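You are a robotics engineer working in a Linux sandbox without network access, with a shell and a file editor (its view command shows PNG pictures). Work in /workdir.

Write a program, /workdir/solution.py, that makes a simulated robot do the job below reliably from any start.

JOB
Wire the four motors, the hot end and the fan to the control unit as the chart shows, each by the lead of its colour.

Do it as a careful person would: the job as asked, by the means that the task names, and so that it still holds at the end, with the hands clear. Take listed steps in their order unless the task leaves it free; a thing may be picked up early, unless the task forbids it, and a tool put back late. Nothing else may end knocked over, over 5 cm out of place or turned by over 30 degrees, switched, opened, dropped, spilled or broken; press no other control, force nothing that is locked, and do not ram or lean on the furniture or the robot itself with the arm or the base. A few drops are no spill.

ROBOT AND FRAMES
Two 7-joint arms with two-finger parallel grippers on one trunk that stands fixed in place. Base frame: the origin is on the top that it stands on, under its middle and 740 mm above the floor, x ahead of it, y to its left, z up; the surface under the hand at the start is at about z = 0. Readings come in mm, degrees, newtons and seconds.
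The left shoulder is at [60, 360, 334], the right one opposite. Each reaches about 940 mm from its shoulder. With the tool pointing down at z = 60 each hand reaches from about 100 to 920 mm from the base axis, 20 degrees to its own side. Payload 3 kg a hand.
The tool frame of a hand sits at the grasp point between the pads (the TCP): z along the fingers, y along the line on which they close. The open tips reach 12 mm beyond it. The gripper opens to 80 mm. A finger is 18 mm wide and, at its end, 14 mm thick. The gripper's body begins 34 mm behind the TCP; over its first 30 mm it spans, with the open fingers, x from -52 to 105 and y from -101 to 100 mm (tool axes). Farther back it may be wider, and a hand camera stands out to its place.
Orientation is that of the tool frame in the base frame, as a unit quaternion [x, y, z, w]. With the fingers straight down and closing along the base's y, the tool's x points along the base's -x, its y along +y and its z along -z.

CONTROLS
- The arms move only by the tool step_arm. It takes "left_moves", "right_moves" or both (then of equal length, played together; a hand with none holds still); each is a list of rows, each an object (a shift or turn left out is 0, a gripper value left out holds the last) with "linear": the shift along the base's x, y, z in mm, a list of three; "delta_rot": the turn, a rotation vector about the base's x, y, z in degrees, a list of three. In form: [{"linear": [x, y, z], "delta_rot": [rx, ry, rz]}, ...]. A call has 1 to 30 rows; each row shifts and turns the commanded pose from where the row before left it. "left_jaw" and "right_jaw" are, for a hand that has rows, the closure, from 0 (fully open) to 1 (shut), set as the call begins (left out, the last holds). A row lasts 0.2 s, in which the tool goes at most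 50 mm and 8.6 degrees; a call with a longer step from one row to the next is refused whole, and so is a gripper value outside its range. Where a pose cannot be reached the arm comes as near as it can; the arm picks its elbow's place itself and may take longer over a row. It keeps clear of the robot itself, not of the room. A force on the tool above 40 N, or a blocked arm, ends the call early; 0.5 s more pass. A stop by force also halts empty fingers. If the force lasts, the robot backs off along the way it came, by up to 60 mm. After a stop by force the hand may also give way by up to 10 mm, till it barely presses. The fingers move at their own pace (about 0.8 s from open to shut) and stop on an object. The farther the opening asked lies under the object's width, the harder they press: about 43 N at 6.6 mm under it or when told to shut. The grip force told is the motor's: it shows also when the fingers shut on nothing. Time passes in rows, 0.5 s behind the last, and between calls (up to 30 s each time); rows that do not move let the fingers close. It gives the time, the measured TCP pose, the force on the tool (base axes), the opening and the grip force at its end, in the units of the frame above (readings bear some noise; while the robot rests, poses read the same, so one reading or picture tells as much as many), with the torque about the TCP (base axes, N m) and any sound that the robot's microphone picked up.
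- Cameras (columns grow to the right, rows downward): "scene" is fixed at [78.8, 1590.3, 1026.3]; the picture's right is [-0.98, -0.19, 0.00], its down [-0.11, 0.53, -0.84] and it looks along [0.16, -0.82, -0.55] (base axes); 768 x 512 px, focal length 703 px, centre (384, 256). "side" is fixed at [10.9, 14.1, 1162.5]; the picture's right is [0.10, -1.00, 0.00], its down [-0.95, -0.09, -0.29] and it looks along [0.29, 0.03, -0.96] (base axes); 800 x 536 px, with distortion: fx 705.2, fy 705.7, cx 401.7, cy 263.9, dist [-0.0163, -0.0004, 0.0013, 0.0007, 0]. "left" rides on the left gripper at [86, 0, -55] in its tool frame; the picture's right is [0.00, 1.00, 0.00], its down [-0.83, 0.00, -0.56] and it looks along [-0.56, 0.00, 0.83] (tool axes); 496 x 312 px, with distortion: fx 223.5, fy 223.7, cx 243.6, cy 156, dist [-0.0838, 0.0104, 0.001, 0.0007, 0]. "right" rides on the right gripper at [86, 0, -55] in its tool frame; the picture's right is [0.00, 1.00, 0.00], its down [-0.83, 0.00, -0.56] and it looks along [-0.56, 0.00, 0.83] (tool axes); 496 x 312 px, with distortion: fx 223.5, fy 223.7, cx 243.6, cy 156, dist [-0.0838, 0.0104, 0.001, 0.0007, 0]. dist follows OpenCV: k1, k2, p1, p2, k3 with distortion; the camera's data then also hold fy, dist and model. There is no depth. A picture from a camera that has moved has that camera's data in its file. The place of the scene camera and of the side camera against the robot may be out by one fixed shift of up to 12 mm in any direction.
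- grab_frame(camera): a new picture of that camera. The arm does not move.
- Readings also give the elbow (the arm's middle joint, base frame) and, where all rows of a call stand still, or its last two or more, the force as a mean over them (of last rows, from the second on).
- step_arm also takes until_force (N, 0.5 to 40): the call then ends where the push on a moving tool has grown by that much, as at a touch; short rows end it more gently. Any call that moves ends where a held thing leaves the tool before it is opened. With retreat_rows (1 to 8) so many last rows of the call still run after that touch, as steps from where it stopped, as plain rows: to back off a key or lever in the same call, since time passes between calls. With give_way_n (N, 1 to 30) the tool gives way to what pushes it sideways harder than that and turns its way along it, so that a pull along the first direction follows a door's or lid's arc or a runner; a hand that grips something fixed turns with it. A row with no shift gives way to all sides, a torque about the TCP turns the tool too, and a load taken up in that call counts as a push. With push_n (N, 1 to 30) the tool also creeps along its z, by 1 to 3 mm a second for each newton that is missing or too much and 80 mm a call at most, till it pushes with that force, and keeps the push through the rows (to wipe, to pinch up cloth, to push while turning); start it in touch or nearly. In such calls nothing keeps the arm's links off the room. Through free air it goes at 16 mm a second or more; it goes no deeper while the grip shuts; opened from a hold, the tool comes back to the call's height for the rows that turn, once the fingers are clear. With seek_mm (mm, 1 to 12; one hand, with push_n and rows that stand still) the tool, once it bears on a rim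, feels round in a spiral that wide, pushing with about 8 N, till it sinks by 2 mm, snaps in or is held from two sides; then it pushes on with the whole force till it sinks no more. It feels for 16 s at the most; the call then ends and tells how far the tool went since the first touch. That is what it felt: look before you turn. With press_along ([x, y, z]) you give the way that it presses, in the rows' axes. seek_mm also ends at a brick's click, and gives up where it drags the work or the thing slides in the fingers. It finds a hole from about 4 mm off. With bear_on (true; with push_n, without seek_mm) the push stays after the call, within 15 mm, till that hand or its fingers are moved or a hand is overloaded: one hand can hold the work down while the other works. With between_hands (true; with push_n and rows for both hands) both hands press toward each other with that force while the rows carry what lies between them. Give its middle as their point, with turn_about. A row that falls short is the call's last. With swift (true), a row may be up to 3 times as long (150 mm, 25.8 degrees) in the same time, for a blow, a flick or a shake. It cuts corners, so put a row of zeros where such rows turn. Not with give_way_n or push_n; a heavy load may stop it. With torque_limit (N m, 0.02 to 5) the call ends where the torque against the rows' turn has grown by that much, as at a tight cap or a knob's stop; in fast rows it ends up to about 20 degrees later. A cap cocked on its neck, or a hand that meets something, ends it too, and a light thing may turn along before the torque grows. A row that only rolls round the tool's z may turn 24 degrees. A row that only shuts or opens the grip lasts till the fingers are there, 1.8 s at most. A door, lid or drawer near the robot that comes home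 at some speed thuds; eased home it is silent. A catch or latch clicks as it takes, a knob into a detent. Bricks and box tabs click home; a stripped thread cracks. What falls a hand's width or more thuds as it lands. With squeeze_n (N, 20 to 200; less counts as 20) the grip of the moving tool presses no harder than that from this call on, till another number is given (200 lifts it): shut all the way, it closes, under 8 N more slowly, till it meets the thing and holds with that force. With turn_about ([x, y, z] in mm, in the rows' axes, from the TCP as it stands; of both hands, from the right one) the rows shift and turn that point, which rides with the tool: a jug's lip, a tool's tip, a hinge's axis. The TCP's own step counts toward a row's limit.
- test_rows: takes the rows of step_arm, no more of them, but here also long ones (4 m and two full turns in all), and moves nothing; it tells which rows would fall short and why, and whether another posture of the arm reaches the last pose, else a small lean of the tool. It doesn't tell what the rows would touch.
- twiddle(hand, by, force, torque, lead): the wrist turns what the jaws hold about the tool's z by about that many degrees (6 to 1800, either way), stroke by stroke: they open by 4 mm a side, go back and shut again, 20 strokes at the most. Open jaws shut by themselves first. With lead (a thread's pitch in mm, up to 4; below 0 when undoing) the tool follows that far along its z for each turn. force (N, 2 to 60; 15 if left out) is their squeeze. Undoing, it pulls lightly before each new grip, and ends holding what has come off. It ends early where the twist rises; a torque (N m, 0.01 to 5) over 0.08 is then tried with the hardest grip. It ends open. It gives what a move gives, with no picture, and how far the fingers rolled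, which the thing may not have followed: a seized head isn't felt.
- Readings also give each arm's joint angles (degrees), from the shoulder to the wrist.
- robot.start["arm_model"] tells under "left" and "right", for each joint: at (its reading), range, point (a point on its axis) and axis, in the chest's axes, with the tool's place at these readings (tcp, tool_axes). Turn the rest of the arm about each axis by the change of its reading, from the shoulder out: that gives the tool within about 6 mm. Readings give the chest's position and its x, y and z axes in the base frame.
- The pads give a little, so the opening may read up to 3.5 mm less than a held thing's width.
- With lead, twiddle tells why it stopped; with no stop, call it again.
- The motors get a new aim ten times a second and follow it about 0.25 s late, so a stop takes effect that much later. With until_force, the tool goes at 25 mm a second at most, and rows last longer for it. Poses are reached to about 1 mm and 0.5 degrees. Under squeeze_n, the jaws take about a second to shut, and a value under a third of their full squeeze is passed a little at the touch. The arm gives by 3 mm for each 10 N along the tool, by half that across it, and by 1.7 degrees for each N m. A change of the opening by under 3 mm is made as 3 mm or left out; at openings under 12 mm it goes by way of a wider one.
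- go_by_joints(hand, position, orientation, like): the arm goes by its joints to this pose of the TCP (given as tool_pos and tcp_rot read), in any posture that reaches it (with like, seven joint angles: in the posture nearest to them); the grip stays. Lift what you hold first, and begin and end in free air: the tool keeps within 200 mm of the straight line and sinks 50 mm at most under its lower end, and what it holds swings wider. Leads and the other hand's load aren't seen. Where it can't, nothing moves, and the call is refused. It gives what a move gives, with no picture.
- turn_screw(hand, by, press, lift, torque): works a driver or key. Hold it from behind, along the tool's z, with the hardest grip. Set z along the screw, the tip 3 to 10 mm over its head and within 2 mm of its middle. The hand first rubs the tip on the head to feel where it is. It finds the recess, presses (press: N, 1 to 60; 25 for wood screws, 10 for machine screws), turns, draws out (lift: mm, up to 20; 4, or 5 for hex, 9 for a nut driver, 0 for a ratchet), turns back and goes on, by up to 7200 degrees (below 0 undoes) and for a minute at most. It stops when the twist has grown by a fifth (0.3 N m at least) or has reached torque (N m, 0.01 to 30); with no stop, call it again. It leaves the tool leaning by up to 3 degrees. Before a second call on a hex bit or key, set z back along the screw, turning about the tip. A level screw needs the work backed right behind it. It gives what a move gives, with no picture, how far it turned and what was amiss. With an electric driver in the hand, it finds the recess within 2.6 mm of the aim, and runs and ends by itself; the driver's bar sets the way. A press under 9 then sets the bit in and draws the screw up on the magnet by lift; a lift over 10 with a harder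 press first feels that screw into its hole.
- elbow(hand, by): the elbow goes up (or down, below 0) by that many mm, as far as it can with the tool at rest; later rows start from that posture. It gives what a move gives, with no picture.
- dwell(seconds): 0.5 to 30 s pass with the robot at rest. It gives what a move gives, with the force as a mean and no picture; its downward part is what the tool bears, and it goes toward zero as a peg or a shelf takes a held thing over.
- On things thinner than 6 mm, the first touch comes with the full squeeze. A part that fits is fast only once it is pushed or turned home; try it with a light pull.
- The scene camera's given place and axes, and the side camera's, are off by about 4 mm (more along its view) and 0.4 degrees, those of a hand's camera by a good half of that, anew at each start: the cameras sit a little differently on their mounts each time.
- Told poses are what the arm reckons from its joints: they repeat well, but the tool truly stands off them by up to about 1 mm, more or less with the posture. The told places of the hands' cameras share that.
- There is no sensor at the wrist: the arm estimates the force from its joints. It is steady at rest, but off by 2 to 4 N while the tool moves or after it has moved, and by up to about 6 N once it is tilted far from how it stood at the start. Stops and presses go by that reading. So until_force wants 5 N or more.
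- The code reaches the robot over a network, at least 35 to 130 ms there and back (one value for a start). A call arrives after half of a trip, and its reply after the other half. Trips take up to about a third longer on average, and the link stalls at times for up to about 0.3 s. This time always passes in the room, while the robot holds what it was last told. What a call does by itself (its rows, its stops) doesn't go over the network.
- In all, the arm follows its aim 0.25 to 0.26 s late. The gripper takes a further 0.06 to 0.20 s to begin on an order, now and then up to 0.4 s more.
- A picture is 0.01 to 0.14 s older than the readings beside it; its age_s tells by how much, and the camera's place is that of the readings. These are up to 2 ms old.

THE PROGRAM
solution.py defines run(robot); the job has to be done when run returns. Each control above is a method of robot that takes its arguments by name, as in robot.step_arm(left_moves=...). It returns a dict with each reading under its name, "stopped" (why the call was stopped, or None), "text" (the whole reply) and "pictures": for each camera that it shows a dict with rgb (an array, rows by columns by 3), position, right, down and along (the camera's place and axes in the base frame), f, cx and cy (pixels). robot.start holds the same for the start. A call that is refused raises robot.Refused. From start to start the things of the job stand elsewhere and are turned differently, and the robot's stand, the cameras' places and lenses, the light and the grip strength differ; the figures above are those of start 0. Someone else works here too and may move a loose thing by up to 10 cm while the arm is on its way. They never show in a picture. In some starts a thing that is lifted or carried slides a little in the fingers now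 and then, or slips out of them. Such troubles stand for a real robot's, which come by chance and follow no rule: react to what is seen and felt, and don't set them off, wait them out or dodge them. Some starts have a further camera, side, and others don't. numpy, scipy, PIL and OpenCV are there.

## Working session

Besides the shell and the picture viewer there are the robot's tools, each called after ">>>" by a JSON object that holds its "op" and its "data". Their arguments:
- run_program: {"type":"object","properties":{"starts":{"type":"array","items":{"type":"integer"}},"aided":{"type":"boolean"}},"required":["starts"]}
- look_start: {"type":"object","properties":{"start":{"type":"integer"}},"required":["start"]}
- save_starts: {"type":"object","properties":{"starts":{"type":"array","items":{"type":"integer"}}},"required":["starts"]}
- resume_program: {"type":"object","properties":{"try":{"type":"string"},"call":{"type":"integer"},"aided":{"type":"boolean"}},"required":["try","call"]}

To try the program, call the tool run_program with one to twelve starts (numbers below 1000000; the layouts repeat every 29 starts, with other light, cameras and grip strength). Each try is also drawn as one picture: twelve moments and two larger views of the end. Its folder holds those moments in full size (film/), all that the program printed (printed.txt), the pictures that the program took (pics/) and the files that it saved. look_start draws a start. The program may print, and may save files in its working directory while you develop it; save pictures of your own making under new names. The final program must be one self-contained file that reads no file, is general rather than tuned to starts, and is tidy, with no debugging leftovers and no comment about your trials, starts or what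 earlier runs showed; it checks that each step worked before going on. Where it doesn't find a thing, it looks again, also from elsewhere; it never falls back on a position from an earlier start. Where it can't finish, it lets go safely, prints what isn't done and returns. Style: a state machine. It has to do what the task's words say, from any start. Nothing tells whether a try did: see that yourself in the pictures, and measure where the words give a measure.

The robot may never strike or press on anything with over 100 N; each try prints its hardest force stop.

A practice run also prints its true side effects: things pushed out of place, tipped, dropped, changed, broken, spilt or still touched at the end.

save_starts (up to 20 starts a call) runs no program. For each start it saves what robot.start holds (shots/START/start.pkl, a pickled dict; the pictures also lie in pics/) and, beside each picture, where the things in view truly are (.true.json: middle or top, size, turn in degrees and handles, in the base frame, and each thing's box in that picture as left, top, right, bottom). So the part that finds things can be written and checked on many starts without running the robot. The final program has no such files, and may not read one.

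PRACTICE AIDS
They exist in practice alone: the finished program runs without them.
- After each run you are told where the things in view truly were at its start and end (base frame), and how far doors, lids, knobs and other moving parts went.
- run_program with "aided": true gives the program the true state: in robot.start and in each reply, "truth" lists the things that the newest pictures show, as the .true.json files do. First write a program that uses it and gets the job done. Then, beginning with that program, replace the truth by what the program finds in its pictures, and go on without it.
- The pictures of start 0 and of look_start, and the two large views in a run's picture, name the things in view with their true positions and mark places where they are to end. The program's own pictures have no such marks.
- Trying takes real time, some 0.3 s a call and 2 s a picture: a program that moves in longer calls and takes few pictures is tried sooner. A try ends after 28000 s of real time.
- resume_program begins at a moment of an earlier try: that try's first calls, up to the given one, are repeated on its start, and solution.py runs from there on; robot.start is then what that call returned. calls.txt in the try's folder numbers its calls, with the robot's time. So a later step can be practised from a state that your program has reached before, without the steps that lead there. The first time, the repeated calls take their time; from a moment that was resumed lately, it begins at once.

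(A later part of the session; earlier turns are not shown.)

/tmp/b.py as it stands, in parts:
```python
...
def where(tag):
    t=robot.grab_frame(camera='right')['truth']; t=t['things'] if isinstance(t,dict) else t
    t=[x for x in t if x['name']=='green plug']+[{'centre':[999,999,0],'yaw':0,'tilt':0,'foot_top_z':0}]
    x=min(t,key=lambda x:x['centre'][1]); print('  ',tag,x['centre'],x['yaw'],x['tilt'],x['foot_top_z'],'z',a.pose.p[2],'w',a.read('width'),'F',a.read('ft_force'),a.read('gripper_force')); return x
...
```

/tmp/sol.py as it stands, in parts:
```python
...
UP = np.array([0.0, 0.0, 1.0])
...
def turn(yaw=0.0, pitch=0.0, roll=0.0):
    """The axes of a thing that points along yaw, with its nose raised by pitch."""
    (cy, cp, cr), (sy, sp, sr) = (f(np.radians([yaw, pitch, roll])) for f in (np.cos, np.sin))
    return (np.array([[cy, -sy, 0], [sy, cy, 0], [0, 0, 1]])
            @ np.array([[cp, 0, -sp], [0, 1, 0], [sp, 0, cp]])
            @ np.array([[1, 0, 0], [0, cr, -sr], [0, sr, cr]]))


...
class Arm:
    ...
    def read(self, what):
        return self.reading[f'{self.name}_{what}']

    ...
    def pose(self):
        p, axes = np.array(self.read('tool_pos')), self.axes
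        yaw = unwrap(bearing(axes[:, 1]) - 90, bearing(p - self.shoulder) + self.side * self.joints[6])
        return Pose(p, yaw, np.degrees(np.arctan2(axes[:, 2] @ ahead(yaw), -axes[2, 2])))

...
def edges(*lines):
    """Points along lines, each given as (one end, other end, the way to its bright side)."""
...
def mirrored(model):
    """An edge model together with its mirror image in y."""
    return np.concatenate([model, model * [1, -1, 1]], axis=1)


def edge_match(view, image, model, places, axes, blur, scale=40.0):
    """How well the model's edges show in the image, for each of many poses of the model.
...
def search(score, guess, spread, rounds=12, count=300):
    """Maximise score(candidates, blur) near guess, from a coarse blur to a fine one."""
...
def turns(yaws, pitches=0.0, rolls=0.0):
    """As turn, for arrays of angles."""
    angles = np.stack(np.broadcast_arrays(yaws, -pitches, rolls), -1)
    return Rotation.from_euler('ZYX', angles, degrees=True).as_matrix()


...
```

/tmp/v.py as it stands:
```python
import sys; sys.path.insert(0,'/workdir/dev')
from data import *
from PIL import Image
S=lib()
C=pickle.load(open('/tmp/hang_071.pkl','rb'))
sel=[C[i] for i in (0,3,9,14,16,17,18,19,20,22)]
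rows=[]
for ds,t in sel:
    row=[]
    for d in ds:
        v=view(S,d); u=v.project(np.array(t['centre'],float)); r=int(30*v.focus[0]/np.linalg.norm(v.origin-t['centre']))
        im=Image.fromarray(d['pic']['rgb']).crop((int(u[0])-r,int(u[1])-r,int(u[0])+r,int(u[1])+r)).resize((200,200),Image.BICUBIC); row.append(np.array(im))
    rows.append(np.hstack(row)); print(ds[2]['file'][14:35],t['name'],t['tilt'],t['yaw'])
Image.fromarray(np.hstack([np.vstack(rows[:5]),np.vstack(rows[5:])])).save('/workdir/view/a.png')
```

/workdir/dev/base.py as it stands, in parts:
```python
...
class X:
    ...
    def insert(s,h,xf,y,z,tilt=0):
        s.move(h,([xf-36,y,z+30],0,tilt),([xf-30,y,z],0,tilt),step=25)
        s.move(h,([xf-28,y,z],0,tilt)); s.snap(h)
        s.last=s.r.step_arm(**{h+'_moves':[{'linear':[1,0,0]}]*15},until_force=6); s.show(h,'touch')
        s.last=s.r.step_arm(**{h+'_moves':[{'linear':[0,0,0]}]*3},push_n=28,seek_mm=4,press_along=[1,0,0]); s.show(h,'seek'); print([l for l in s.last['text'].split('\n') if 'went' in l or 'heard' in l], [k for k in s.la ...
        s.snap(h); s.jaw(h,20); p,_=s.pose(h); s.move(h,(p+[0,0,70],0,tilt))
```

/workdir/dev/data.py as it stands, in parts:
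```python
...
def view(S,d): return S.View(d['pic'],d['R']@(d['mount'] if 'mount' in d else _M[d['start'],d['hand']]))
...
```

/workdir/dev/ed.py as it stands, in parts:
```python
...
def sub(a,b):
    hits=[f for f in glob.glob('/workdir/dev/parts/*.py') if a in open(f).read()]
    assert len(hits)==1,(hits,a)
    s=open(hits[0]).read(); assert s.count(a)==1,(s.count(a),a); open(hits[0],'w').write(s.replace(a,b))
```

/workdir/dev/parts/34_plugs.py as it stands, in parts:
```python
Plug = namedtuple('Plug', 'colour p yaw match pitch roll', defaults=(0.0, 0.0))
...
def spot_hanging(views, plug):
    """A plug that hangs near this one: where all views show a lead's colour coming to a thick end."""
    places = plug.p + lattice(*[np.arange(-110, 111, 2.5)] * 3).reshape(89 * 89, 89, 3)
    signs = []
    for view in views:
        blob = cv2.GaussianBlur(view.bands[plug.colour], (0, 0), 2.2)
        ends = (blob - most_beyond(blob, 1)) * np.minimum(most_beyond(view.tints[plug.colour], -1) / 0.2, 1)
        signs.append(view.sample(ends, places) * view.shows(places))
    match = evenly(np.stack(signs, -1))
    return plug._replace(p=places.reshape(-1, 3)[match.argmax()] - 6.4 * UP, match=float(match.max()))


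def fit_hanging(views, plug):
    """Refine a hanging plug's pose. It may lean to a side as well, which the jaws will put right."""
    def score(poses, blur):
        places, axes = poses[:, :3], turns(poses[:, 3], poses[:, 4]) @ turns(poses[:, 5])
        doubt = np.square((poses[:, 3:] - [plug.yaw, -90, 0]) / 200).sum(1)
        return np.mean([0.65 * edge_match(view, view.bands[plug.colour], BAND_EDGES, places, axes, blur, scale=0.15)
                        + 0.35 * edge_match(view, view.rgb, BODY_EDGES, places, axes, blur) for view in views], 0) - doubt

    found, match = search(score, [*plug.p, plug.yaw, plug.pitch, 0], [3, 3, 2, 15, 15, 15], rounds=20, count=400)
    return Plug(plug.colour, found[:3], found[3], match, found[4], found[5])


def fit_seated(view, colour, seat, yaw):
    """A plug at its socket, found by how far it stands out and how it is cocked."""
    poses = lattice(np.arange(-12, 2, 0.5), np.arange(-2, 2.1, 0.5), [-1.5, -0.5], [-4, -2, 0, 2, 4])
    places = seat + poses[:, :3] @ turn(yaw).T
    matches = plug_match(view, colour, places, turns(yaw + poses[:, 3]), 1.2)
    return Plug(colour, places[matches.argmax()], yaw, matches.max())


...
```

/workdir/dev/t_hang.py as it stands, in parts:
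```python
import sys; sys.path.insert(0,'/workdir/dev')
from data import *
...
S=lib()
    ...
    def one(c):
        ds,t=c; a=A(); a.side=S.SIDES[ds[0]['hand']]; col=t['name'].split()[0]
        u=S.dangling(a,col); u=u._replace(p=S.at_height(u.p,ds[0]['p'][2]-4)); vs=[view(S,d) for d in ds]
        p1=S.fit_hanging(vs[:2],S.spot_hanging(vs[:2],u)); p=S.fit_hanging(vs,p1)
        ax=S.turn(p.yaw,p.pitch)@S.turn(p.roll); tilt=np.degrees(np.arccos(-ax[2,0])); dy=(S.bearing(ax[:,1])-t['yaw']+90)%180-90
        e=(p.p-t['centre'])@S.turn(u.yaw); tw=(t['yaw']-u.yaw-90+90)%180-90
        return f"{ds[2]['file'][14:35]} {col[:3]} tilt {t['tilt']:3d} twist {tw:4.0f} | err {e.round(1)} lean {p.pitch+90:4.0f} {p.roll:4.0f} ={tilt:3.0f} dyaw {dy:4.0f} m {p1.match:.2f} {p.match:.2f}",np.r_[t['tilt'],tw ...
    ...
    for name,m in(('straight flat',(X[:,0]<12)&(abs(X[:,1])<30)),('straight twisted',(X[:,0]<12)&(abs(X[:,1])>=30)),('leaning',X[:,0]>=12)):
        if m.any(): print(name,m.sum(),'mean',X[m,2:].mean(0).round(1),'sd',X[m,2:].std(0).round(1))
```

View /workdir/view/a.png

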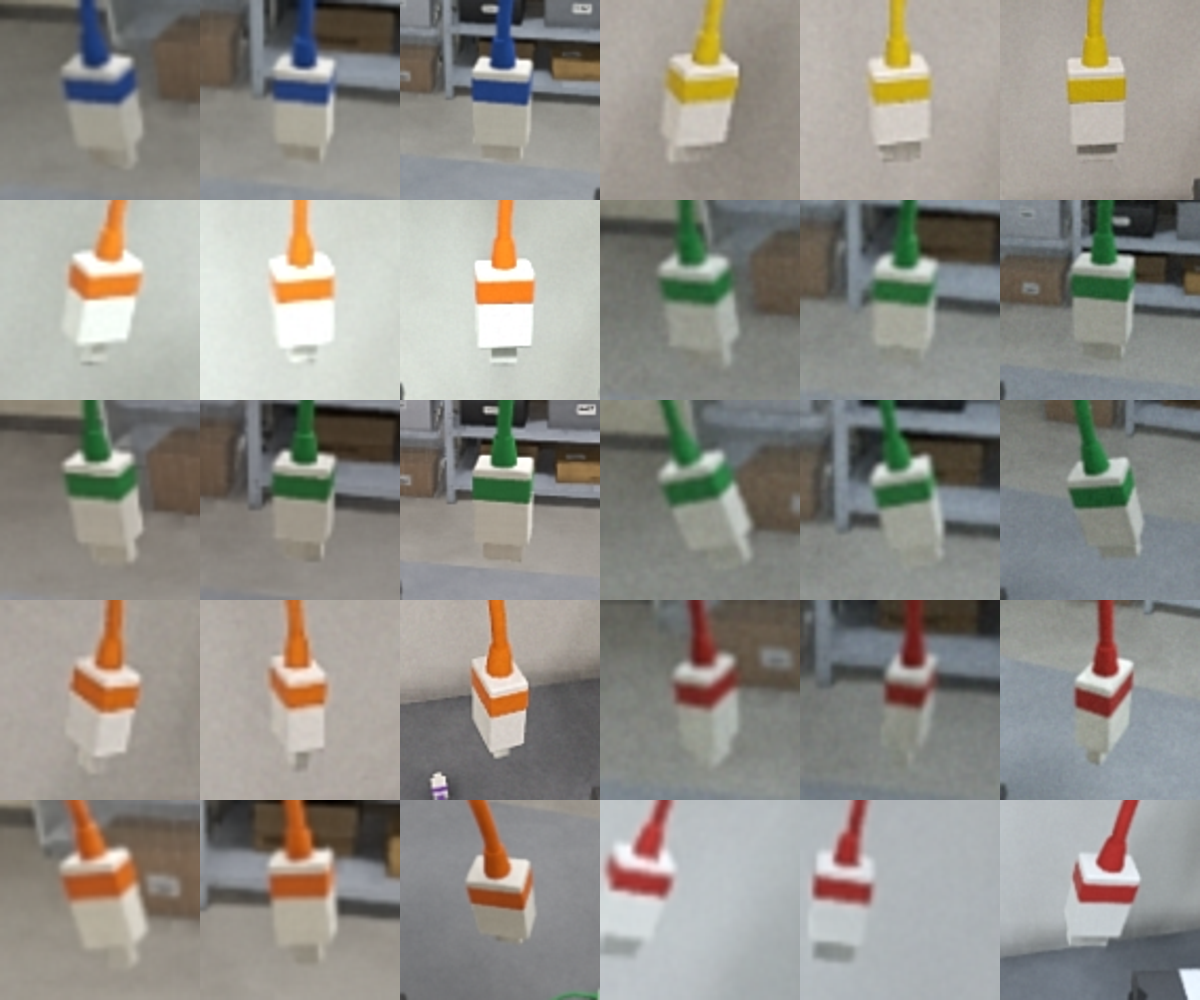

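```bash
cd /workdir && cp dev/parts/34_plugs.py /tmp/34_old.py && python dev/t_hang.py 070 && cat > /tmp/e.py <<'EOF'
import sys; sys.path.insert(0,'/workdir/dev')
from ed import sub
s=open('/workdir/dev/parts/34_plugs.py').read()
a=s.index('def fit_hanging'); b=s.index('def fit_seated')
sub(s[a:b],'''# A hanging plug with its corner at +y, +z towards the camera: the band round two faces, the
# body's outline, and the sleeve and the cable as they show from straight above.
ACROSS = np.array([0, 0.82, -0.57])
RING_EDGES = edges(*(((x, y0, z0), (x, y1, z1), (way, 0, 0)) for x, way in [(-9.6, 1), (-3.2, -1)]
                     for y0, z0, y1, z1 in [(-6.5, 5.6, 7.5, 5.6), (8.1, 4.5, 8.1, -2)]),
                   *(((-8.5, y, z), (-4.5, y, z), -np.sign(y) * ACROSS) for y, z in [(-8.1, 5.6), (8.1, -5.6)] * 4))
FLANK_EDGES = edges(*(((-1, y, z), (11, y, z), ACROSS) for y, z in [(-8, 5.5), (8, -5.5)]))
STEM_EDGES = mirrored(edges(([-19, 3.1, 0], [-14, 3.1, 0], [0, -1, 0]), ([-30, 2, 0], [-22, 2, 0], [0, -1, 0])))


def fit_hanging(views, plug):
    """Refine a hanging plug's pose. It may be twisted any way, and lean to a side as well."""
    def match(view, places, axes, blur):
        band, rays = view.bands[plug.colour], view.origin - places
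        cornered = axes * np.where(np.einsum('nij,ni->nj', axes, rays) * [0, 1, 1] < 0, -1, 1)[:, None]
        sideways = np.cross(rays, axes[..., 0])
        facing = np.stack([axes[..., 0], sideways / np.linalg.norm(sideways, axis=1)[:, None], 0 * rays], -1)
        return (0.55 * edge_match(view, band, RING_EDGES, places, cornered, blur, scale=0.15)
                + 0.3 * edge_match(view, band, STEM_EDGES, places, facing, blur, scale=0.15)
                + 0.15 * edge_match(view, view.rgb, FLANK_EDGES, places, cornered, blur))

    def score(poses, blur):
        axes = turns(poses[:, 3], poses[:, 4]) @ turns(poses[:, 5])
        return np.mean([match(view, poses[:, :3], axes, blur) for view in views], 0) - np.square((poses[:, 4:] - [-90, 0]) / 250).sum(1)

    found, match = max((search(score, [*plug.p, plug.yaw + twist, plug.pitch, 0], [3, 3, 2, 15, 15, 15], rounds=18)
                        for twist in (0, -55, 55)), key=lambda fit: fit[1])
    return Plug(plug.colour, found[:3], found[3], match, found[4], found[5])


''')
EOF
python /tmp/e.py && sed -i 's/Pool(8)/Pool(2)/' dev/t_hang.py && time python dev/t_hang.py 071 v && python dev/t_hang.py 070
```

```text
straight flat 9 mean [-1.6 -0.4  0.7  2.1  1.  -4.3 -1. ] sd [2.3 0.9 1.1 1.5 3.6 1.4 2.5]
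straight twisted 1 mean [-0.8  2.8 -0.3  5.5 58.5 -5.6  5.1] sd [0. 0. 0. 0. 0. 0. 0.]
leaning 59 mean [  0.3  -0.8   0.8 -23.3   2.3  12.9   5.2] sd [ 6.1  6.1  2.8 19.3 38.8 23.2 25.3]
071_start339/d016_nea blu tilt   1 twist  -13 | err [ 0.3  0.2 -0.2] lean   -1    0 =  1 dyaw   -4 m 0.65 0.63
071_start339/d027_nea gre tilt   1 twist   13 | err [3.  1.  0.4] lean    1    1 =  2 dyaw   -6 m 0.62 0.59
071_start339/d038_nea red tilt   2 twist  -14 | err [ 0.2 -0.5 -0.7] lean   -1    0 =  1 dyaw    0 m 0.66 0.62
071_start339/d049_nea ora tilt   2 twist   13 | err [-3.8  0.  -1.7] lean   -4    1 =  4 dyaw    3 m 0.70 0.67
071_start339/d092_nea yel tilt   2 twist   13 | err [2.1 0.3 0.2] lean   -0    1 =  1 dyaw    1 m 0.69 0.66
071_start511/d013_nea ora tilt   2 twist   11 | err [-2.9 -1.5 -1.8] lean    5   -2 =  6 dyaw    4 m 0.70 0.64
071_start511/d017_nea ora tilt  10 twist  -15 | err [1.1 0.8 0.4] lean   -6   -1 =  6 dyaw   -7 m 0.67 0.63
071_start511/d028_nea yel tilt   2 twist   12 | err [-2.1 -1.8 -0.1] lean    1   -1 =  1 dyaw    4 m 0.70 0.67
071_start511/d050_nea blu tilt   1 twist  -13 | err [-0.2  0.3  0.1] lean    0   -0 =  1 dyaw   -4 m 0.67 0.64
071_start511/d061_nea gre tilt   1 twist  -13 | err [1.1 0.5 1.1] lean   -1   -1 =  2 dyaw   -1 m 0.62 0.59
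071_start511/d072_nea red tilt   1 twist   13 | err [ 0.6 -1.7  0.8] lean    2   -0 =  2 dyaw   -2 m 0.68 0.66
071_start572/d014_nea gre tilt   1 twist  -12 | err [ 0.3 -0.3 -0.2] lean    0   -0 =  0 dyaw   -3 m 0.61 0.59
071_start572/d026_nea blu tilt   2 twist  -14 | err [-2.   0.4 -0.3] lean   -1    0 =  1 dyaw   -3 m 0.65 0.62
071_start572/d038_nea red tilt   1 twist  -13 | err [-0.1 -0.3 -0.3] lean    5    1 =  5 dyaw   -5 m 0.66 0.63
071_start572/d052_nea ora tilt   2 twist  -68 | err [-0.1 -1.3 -0.8] lean    2    1 =  2 dyaw    1 m 0.71 0.72
071_start572/d055_nea ora tilt   2 twist   22 | err [-0.3 -1.8 -0.4] lean    3    0 =  3 dyaw    2 m 0.73 0.73
071_start572/d059_nea ora tilt   9 twist  -13 | err [-0.4  0.5  0.4] lean    1    9 =  9 dyaw   -4 m 0.68 0.67
071_start572/d070_nea yel tilt   2 twist   13 | err [-0.  -1.6  0. ] lean   -2    0 =  2 dyaw    0 m 0.71 0.68
071_start634/d014_nea gre tilt   1 twist  -13 | err [2.4 0.6 1.3] lean    0   -1 =  1 dyaw   -1 m 0.59 0.58
071_start634/d026_nea gre tilt  14 twist   -9 | err [0.9 1.4 0.2] lean   -1   13 = 13 dyaw    2 m 0.59 0.59
071_start634/d037_nea red tilt   2 twist   73 | err [-0.2  0.8 -1.1] lean   -0   -3 =  3 dyaw   -0 m 0.60 0.60
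071_start634/d040_nea red tilt   2 twist  -17 | err [-0.8  1.9 -0.8] lean    1   -0 =  1 dyaw   -5 m 0.66 0.63
071_start634/d044_nea red tilt  10 twist    8 | err [ -1.8 -19.4  -1.8] lean   20   12 = 23 dyaw  -75 m 0.62 0.42
071_start634/d047_nea red tilt   8 twist   48 | err [-3.1 -0.6 -0.7] lean   -3   -8 =  8 dyaw    4 m 0.70 0.62
071_start634/d050_nea red tilt   8 twist  -43 | err [0.4 0.4 0.8] lean    2    9 =  9 dyaw   -5 m 0.70 0.66
071_start634/d053_nea red tilt   8 twist   -2 | err [-0.1 -0.2 -0.6] lean   10    9 = 13 dyaw   -2 m 0.68 0.65
071_start634/d064_nea yel tilt   1 twist   13 | err [-1.2  0.2 -0.8] lean    3   -0 =  3 dyaw    1 m 0.69 0.67
071_start634/d075_nea ora tilt   2 twist  -18 | err [-2.1  2.3 -1.5] lean    0    1 =  1 dyaw   -7 m 0.68 0.65
071_start634/d104_nea blu tilt   3 twist   17 | err [-3.6 -0.2 -1.4] lean    0   -1 =  1 dyaw    2 m 0.67 0.66
straight flat 24 mean [-0.4 -0.9 -0.3  0.8 -4.7  1.6  1.1] sd [ 1.7  4.   0.9  3.3 15.   4.9  3.5]
straight twisted 4 mean [-0.8 -0.2 -0.5  0.5 -0.1 -0.  -0.2] sd [1.3 0.8 0.7 0.4 3.2 2.2 5.9]
leaning 1 mean [ 0.9  1.4  0.2 -1.1  2.3 -1.4 12.8] sd [0. 0. 0. 0. 0. 0. 0.]
straight flat 9 mean [-0.1 -0.3 -0.   3.6 -1.2  1.1  4.1] sd [ 2.7  1.   1.1  6.3 27.   3.8  8.3]
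straight twisted 1 mean [0.6 0.4 0.2 1.5 0.3 1.2 3.3] sd [0. 0. 0. 0. 0. 0. 0.]
leaning 59 mean [  3.   -1.1   1.5 -16.1  -4.7   5.   -0.8] sd [ 6.9  5.7  2.7 19.4 40.3 40.5 18.2]
real	0m27.954s
user	0m48.251s
sys	0m2.098s
```

```bash
cd /workdir && python dev/t_hang.py 070 v | cut -c5-140; sed -i 's/hang_071/hang_070/; s/(0,3,9,14,16,17,18,19,20,22)/(2,3,4,6,7,8,9,10,30,31)/' /tmp/v.py; python /tmp/v.py
```

```text
start511/d013_nea ora tilt   2 twist   11 | err [-4.8 -2.1 -0.4] lean   -2   -0 =  2 dyaw    1 m 0.70 0.67
start511/d017_nea ora tilt   5 twist  -15 | err [1.  0.3 0. ] lean    6    1 =  6 dyaw   -5 m 0.68 0.64
start511/d028_nea ora tilt  55 twist   69 | err [-0.5 -1.9  2.1] lean  -53   11 = 54 dyaw    2 m 0.56 0.53
start511/d031_nea ora tilt  50 twist  -21 | err [-1.1 -1.6  1.2] lean   41   -9 = 42 dyaw    4 m 0.65 0.56
start511/d039_nea ora tilt  50 twist   20 | err [-8.3 -2.2 -4.6] lean    7   -8 = 11 dyaw   55 m 0.46 0.37
start511/d050_nea ora tilt  59 twist  -77 | err [-0.6  0.9  2.6] lean  -58   -8 = 58 dyaw   -2 m 0.52 0.59
start511/d053_nea ora tilt  59 twist   64 | err [0.1 0.8 1.3] lean  -54   -3 = 54 dyaw    1 m 0.66 0.63
start511/d056_nea ora tilt  59 twist   23 | err [-1.3  0.2  0.9] lean   49   10 = 50 dyaw   -3 m 0.61 0.60
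start511/d061_nea ora tilt  59 twist  -17 | err [16.  -8.5  7.8] lean   -2  -35 = 35 dyaw   83 m 0.44 0.34
start511/d067_nea ora tilt  59 twist  -57 | err [ 6.2 -7.5 -1.2] lean   30   28 = 41 dyaw  -12 m 0.36 0.31
start511/d070_nea ora tilt  59 twist   84 | err [-0.5  1.   2. ] lean  -57    0 = 57 dyaw    1 m 0.67 0.66
start511/d073_nea ora tilt  49 twist   44 | err [-0.8  1.3  0.4] lean   43    4 = 43 dyaw    0 m 0.67 0.66
start511/d081_nea yel tilt   1 twist   13 | err [ 1.5 -0.7  2.1] lean    0    0 =  0 dyaw    2 m 0.70 0.69
start511/d086_nea yel tilt  12 twist  -19 | err [-1.1  0.7 -0.2] lean  -10   -2 = 10 dyaw   -7 m 0.68 0.64
start511/d097_nea yel tilt  57 twist   69 | err [ 0.1 -1.2  1.6] lean   54  -10 = 55 dyaw    1 m 0.50 0.56
start511/d100_nea yel tilt  51 twist  -21 | err [-1.5 -1.8  1.4] lean   41  -12 = 42 dyaw    4 m 0.63 0.61
start511/d108_nea yel tilt  51 twist   20 | err [-2.5 -2.4  0.1] lean  -43    6 = 43 dyaw    9 m 0.49 0.49
start511/d121_nea yel tilt  60 twist  -80 | err [ 0.4 -9.   0.8] lean    7  -22 = 23 dyaw   66 m 0.37 0.33
start511/d304_nea blu tilt   2 twist  -13 | err [-0.7  0.4  0.7] lean   -2   -1 =  2 dyaw   -1 m 0.66 0.63
start511/d309_nea blu tilt  12 twist    9 | err [10.  -0.4  1.2] lean    7   24 = 25 dyaw  -78 m 0.65 0.60
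start511/d314_nea blu tilt  58 twist  -16 | err [28.1 -8.8 11.9] lean   -5    8 = 10 dyaw  -63 m 0.42 0.35
start511/d317_nea blu tilt  58 twist  -55 | err [-0.5  0.8  2.5] lean   56    1 = 56 dyaw   -1 m 0.44 0.52
start511/d320_nea blu tilt  53 twist   34 | err [-1.8  0.4  0.6] lean   43    3 = 43 dyaw    1 m 0.60 0.57
start511/d325_nea blu tilt  64 twist   23 | err [-0.8 -1.7  2. ] lean   61   -7 = 61 dyaw    1 m 0.58 0.52
start511/d329_nea blu tilt  64 twist   62 | err [-1.  -1.5  1.4] lean   62   -8 = 63 dyaw    3 m 0.66 0.64
start511/d332_nea blu tilt  65 twist  -78 | err [-1.2 -0.7  1.4] lean  -64   10 = 64 dyaw    2 m 0.43 0.57
start511/d335_nea blu tilt  64 twist  -38 | err [ 12.5 -16.    3.5] lean   13  -25 = 28 dyaw  -89 m 0.41 0.33
start511/d338_nea blu tilt  64 twist    3 | err [11.5  2.7  2.3] lean   -5   20 = 21 dyaw  -89 m 0.38 0.30
start511/d342_nea blu tilt  64 twist   43 | err [-1.4 -1.5  1.8] lean   61   -4 = 61 dyaw    1 m 0.65 0.58
start511/d345_nea blu tilt  64 twist   83 | err [-1.  -1.3  1. ] lean  -62    8 = 63 dyaw    2 m 0.64 0.66
start511/d348_nea blu tilt  64 twist  -57 | err [ 4.2 -7.7  0.9] lean    1   -2 =  3 dyaw   19 m 0.33 0.27
start511/d355_nea gre tilt   2 twist  -12 | err [-3.9  1.5 -0.8] lean   -2   -1 =  2 dyaw   -3 m 0.62 0.59
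start511/d369_nea blu tilt  14 twist   -3 | err [ 1.9 -1.2  1. ] lean   -1  -10 = 10 dyaw    2 m 0.67 0.60
start511/d373_nea blu tilt  63 twist   13 | err [18.3 10.   4.8] lean    4   25 = 25 dyaw  -82 m 0.39 0.31
start511/d376_nea blu tilt  63 twist  -26 | err [ 14.7 -10.8   4.9] lean   -8  -33 = 34 dyaw  -81 m 0.40 0.34
start511/d381_nea blu tilt  61 twist   25 | err [7.4 6.3 1.9] lean   27   -0 = 27 dyaw   66 m 0.49 0.35
start511/d384_nea blu tilt  61 twist   65 | err [3.  7.8 3. ] lean   15   -4 = 15 dyaw  -12 m 0.32 0.29
start511/d387_nea blu tilt  61 twist  -75 | err [-2.7 -1.3  0.7] lean  -51  -30 = 57 dyaw   -3 m 0.62 0.60
start511/d390_nea blu tilt  56 twist   13 | err [-1.5 -0.9  1.4] lean   43   28 = 50 dyaw    0 m 0.63 0.59
start511/d394_nea blu tilt  55 twist   54 | err [-0.8 -1.2  1.5] lean  -46  -28 = 52 dyaw    0 m 0.61 0.56
start511/d397_nea blu tilt  55 twist  -37 | err [-0.9 -0.5  1.7] lean   42   31 = 51 dyaw   -3 m 0.65 0.59
start511/d400_nea blu tilt  55 twist    2 | err [-0.8 -0.7  2.2] lean   42   32 = 51 dyaw   -2 m 0.62 0.58
start511/d404_nea blu tilt  55 twist   44 | err [-0.5 -1.2  2. ] lean  -46  -28 = 52 dyaw   -1 m 0.58 0.56
start511/d414_nea red tilt   1 twist   13 | err [ 0.1 -0.9  0.5] lean    3   -0 =  3 dyaw   -0 m 0.68 0.66
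start511/d419_nea red tilt  12 twist  -15 | err [0.2 1.1 1. ] lean  -11   -2 = 11 dyaw   -6 m 0.65 0.61
start511/d430_nea red tilt  57 twist   71 | err [-0.8 -1.4  2.7] lean   56   -8 = 56 dyaw    0 m 0.51 0.52
start511/d433_nea red tilt  58 twist  -69 | err [-0.5 -1.9  1.9] lean   56   -3 = 56 dyaw   -2 m 0.68 0.64
start511/d436_nea red tilt  58 twist  -29 | err [-1.2 -1.   1.3] lean   50   -9 = 51 dyaw    2 m 0.61 0.57
start511/d440_nea red tilt  58 twist   12 | err [ 6.5 -0.7  7.8] lean   -8  -13 = 15 dyaw   68 m 0.45 0.37
start511/d446_nea red tilt  58 twist   52 | err [ 1.7 15.   1.8] lean   22   -5 = 22 dyaw   -7 m 0.35 0.31
start511/d449_nea red tilt  58 twist  -88 | err [ 0.7 -1.1  2.4] lean  -56   -1 = 56 dyaw   -2 m 0.64 0.66
start511/d452_nea red tilt  49 twist    1 | err [-1.8 -1.1  1.6] lean   41   -4 = 41 dyaw    3 m 0.61 0.54
start572/d014_nea gre tilt   1 twist  -12 | err [-0.7 -0.2  0.3] lean   -1   -1 =  1 dyaw   -1 m 0.60 0.57
start572/d024_nea blu tilt   2 twist   87 | err [0.6 0.4 0.2] lean    1    3 =  3 dyaw    0 m 0.55 0.55
start572/d027_nea blu tilt   2 twist   -3 | err [ 3.3 -0.5 -0.8] lean    9   17 = 19 dyaw  -59 m 0.64 0.62
start572/d031_nea blu tilt   9 twist    9 | err [ 3.4 -0.9 -1.8] lean   -2   22 = 22 dyaw   55 m 0.69 0.67
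start572/d042_nea blu tilt  57 twist  -47 | err [ 11.2 -14.3   3.6] lean   13  -28 = 31 dyaw  -64 m 0.37 0.32
start572/d045_nea blu tilt  57 twist  -87 | err [0.8 0.8 1.8] lean  -56    5 = 56 dyaw    2 m 0.61 0.59
start572/d052_nea blu tilt  48 twist    3 | err [ 5.4  0.8 -5.9] lean   -3   -3 =  4 dyaw  -70 m 0.49 0.45
start572/d059_nea blu tilt  48 twist  -27 | err [-1.1  0.7  0.1] lean  -44    5 = 45 dyaw   -6 m 0.47 0.49
start572/d066_nea blu tilt  53 twist   14 | err [17.1 11.   6.6] lean    8   37 = 38 dyaw  -73 m 0.36 0.34
start572/d070_nea blu tilt  54 twist   54 | err [ 0.5 -1.7  0.2] lean  -43  -35 = 53 dyaw    1 m 0.62 0.62
start572/d073_nea blu tilt  48 twist  -40 | err [-0.4 -1.3 -0.9] lean   30   32 = 42 dyaw   -5 m 0.69 0.69
start572/d076_nea blu tilt  48 twist    0 | err [-0.  -0.9  0.1] lean   29   34 = 44 dyaw   -4 m 0.66 0.66
start572/d081_nea blu tilt  83 twist   32 | err [14.3 13.3 -2.6] lean    6   12 = 13 dyaw   86 m 0.43 0.35
start572/d084_nea blu tilt  84 twist   -7 | err [13.8 -7.7 -2. ] lean   -9  -14 = 17 dyaw   72 m 0.43 0.32
start572/d088_nea blu tilt  84 twist  -47 | err [ 14.2 -13.6  -2.8] lean   33  -11 = 35 dyaw  -79 m 0.34 0.29
start572/d099_nea blu tilt  83 twist   34 | err [-4.8 -0.6 -1.9] lean   72  -20 = 73 dyaw    5 m 0.48 0.46
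start572/d117_nea blu tilt  83 twist   54 | err [-2.  -0.9 -0.7] lean  -71   20 = 72 dyaw    7 m 0.52 0.50
ight flat 9 mean [-0.1 -0.3 -0.   3.6 -1.2  1.1  4.1] sd [ 2.7  1.   1.1  6.3 27.   3.8  8.3]
ight twisted 1 mean [0.6 0.4 0.2 1.5 0.3 1.2 3.3] sd [0. 0. 0. 0. 0. 0. 0.]
ing 59 mean [  3.   -1.1   1.5 -16.1  -4.7   5.   -0.8] sd [ 6.9  5.7  2.7 19.4 40.3 40.5 18.2]
070_start511/d028_nea orange plug 55 57.0
070_start511/d031_nea orange plug 50 147.0
070_start511/d039_nea orange plug 50 8.0
070_start511/d053_nea orange plug 59 76.0
070_start511/d056_nea orange plug 59 35.0
070_start511/d061_nea orange plug 59 175.0
070_start511/d067_nea orange plug 59 135.0
070_start511/d070_nea orange plug 59 96.0
070_start511/d348_nea blue plug 64 -69.0
070_start511/d355_nea green plug 2 180.0
```

View /workdir/view/a.png

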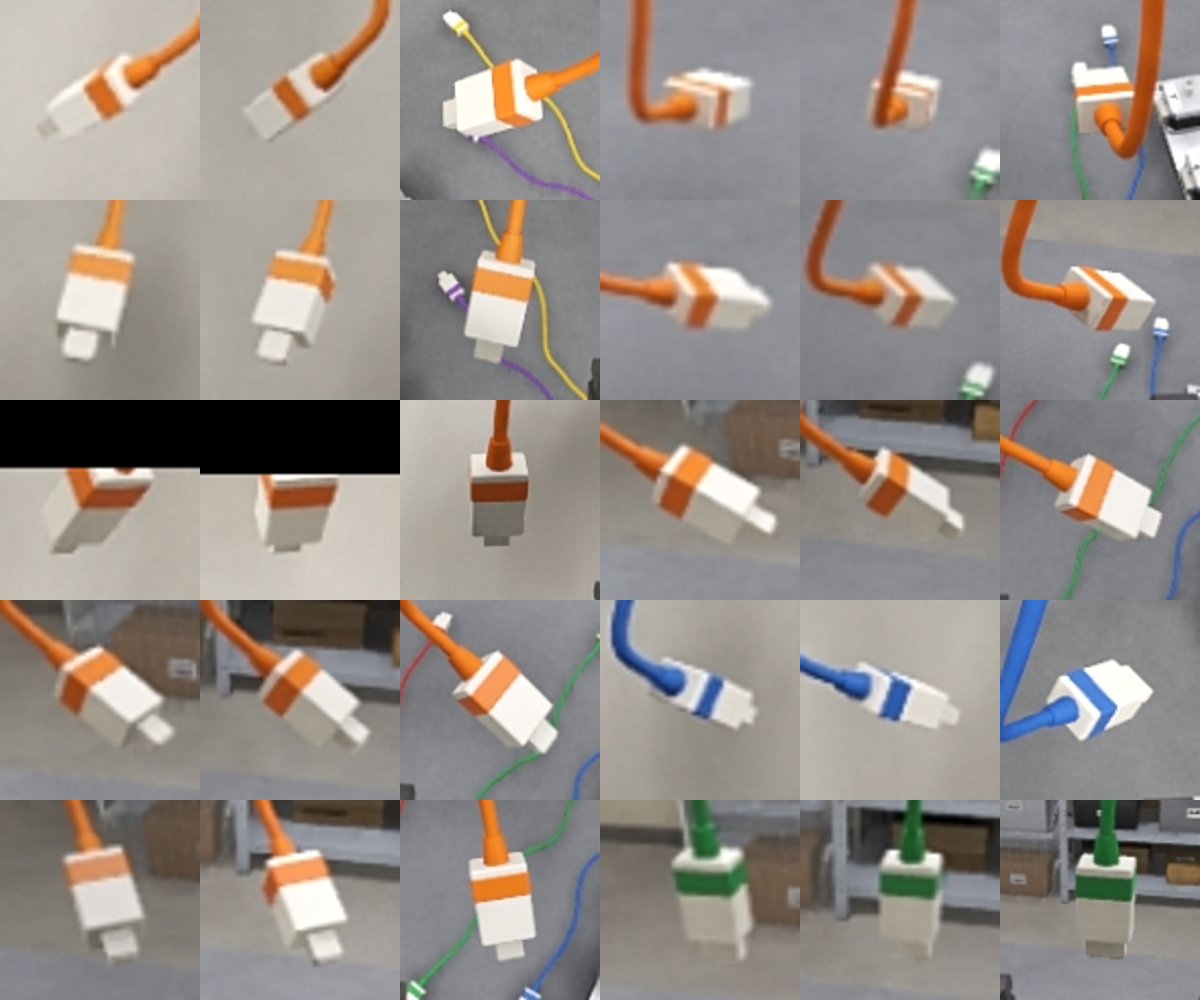

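```bash
cd /workdir && cat > /tmp/e.py <<'EOF'
import sys; sys.path.insert(0,'/workdir/dev')
from ed import sub
s=open('/workdir/dev/parts/34_plugs.py').read()
a=s.index('    def score(poses, blur):\n        axes = turns(poses[:, 3], poses[:, 4]) @'); b=s.index('def fit_seated')
sub(s[a:b],'''    def score(poses, blur):
        axes = turns(poses[:, 3], poses[:, 4]) @ turns(poses[:, 5])
        doubt = LP * np.tanh(np.square((poses[:, 4:] - [-90, 0]) / LS)).sum(1)
        return np.mean([match(view, poses[:, :3], axes, blur) for view in views], 0) - doubt

    found, match = search(score, [*plug.p, plug.yaw, plug.pitch, plug.roll], [3, 3, 2, 15, 12, 12], rounds=18)
    return Plug(plug.colour, found[:3], found[3], match, *found[4:])


def find_hanging(views, expected):
    """A hanging plug, as expected or else twisted, or leaning on a bent cable."""
    spotted = spot_hanging(views, expected)
    plug = fit_hanging(views, expected._replace(p=spotted.p - 6.4 * turn(expected.yaw, expected.pitch)[:, 0] * -1))
    for twist, lean in [(-55, 0), (55, 0), *product((-45, 0, 45, 90), (-50, 50))]:
        if lean and plug.match > 0.55:
            break
        yaw, pitch = expected.yaw + twist, lean - 90
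        other = fit_hanging(views, Plug(plug.colour, spotted.p + 6.4 * turn(yaw, pitch)[:, 0], yaw, 0, pitch))
        plug = other if other.match > plug.match + BON else plug
    return plug


LP,LS,BON=eval(__import__('os').environ.get('PP','0.03,25,0.01'))


''')
sub("[match.argmax()] - 6.4 * UP, match","[match.argmax()], match")
EOF
python /tmp/e.py && python - <<'EOF'
s=open('/workdir/dev/t_hang.py').read()
s=s.replace("p1=S.fit_hanging(vs[:2],S.spot_hanging(vs[:2],u))","p1=S.find_hanging(vs[:2],u)")
s=s.replace("X[m,2:].std(0).round(1))","X[m,2:].std(0).round(1),'bad',(abs(X[m,6])>20).sum())")
open('/workdir/dev/t_hang.py','w').write(s)
EOF
for pp in 0.03,25,0.01 0.05,20,0.0 0.015,20,0.02; do echo $pp; PP=$pp python dev/t_hang.py 070,071; done
```

```text
0.03,25,0.01
straight flat 33 mean [-0.7 -0.7 -0.2  0.1 -2.2  0.7 -0.3] sd [2.1 3.4 0.9 1.7 3.8 2.8 3.5] bad 0
straight twisted 5 mean [-0.6 -0.1 -0.3  0.3  0.2  0.   0.4] sd [1.3 0.8 0.7 0.6 2.4 1.9 5. ] bad 0
leaning 60 mean [  2.   -0.5   1.2 -10.3  -4.8   1.4   6.3] sd [ 6.5  3.4  2.7 18.  35.9 47.  17. ] bad 20
0.05,20,0.0
straight flat 33 mean [-0.7 -0.7 -0.2 -0.1 -0.2  0.2 -0.7] sd [ 2.2  3.4  0.9  2.7 10.2  1.6  4.7] bad 1
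straight twisted 5 mean [-0.7 -0.1 -0.3 -0.1  0.3 -0.7 -0.9] sd [1.3 0.8 0.7 0.8 2.1 1.8 4.5] bad 0
leaning 60 mean [  1.8  -0.2   1.2 -12.    0.4  -0.    1. ] sd [ 7.4  3.1  3.  20.  37.2 47.2 14.9] bad 20
0.015,20,0.02
straight flat 33 mean [-0.7 -0.7 -0.2  0.2 -1.8  0.7 -0.3] sd [2.  3.4 0.9 1.8 3.2 2.8 3.7] bad 0
straight twisted 5 mean [-0.6 -0.1 -0.3  0.4  0.2  0.   0.3] sd [1.3 0.8 0.7 0.7 2.4 1.9 5.1] bad 0
leaning 60 mean [ 2.  -0.5  1.3 -8.8 -3.2  6.8  8. ] sd [ 6.2  3.3  2.7 17.2 34.7 46.9 19.5] bad 17
```

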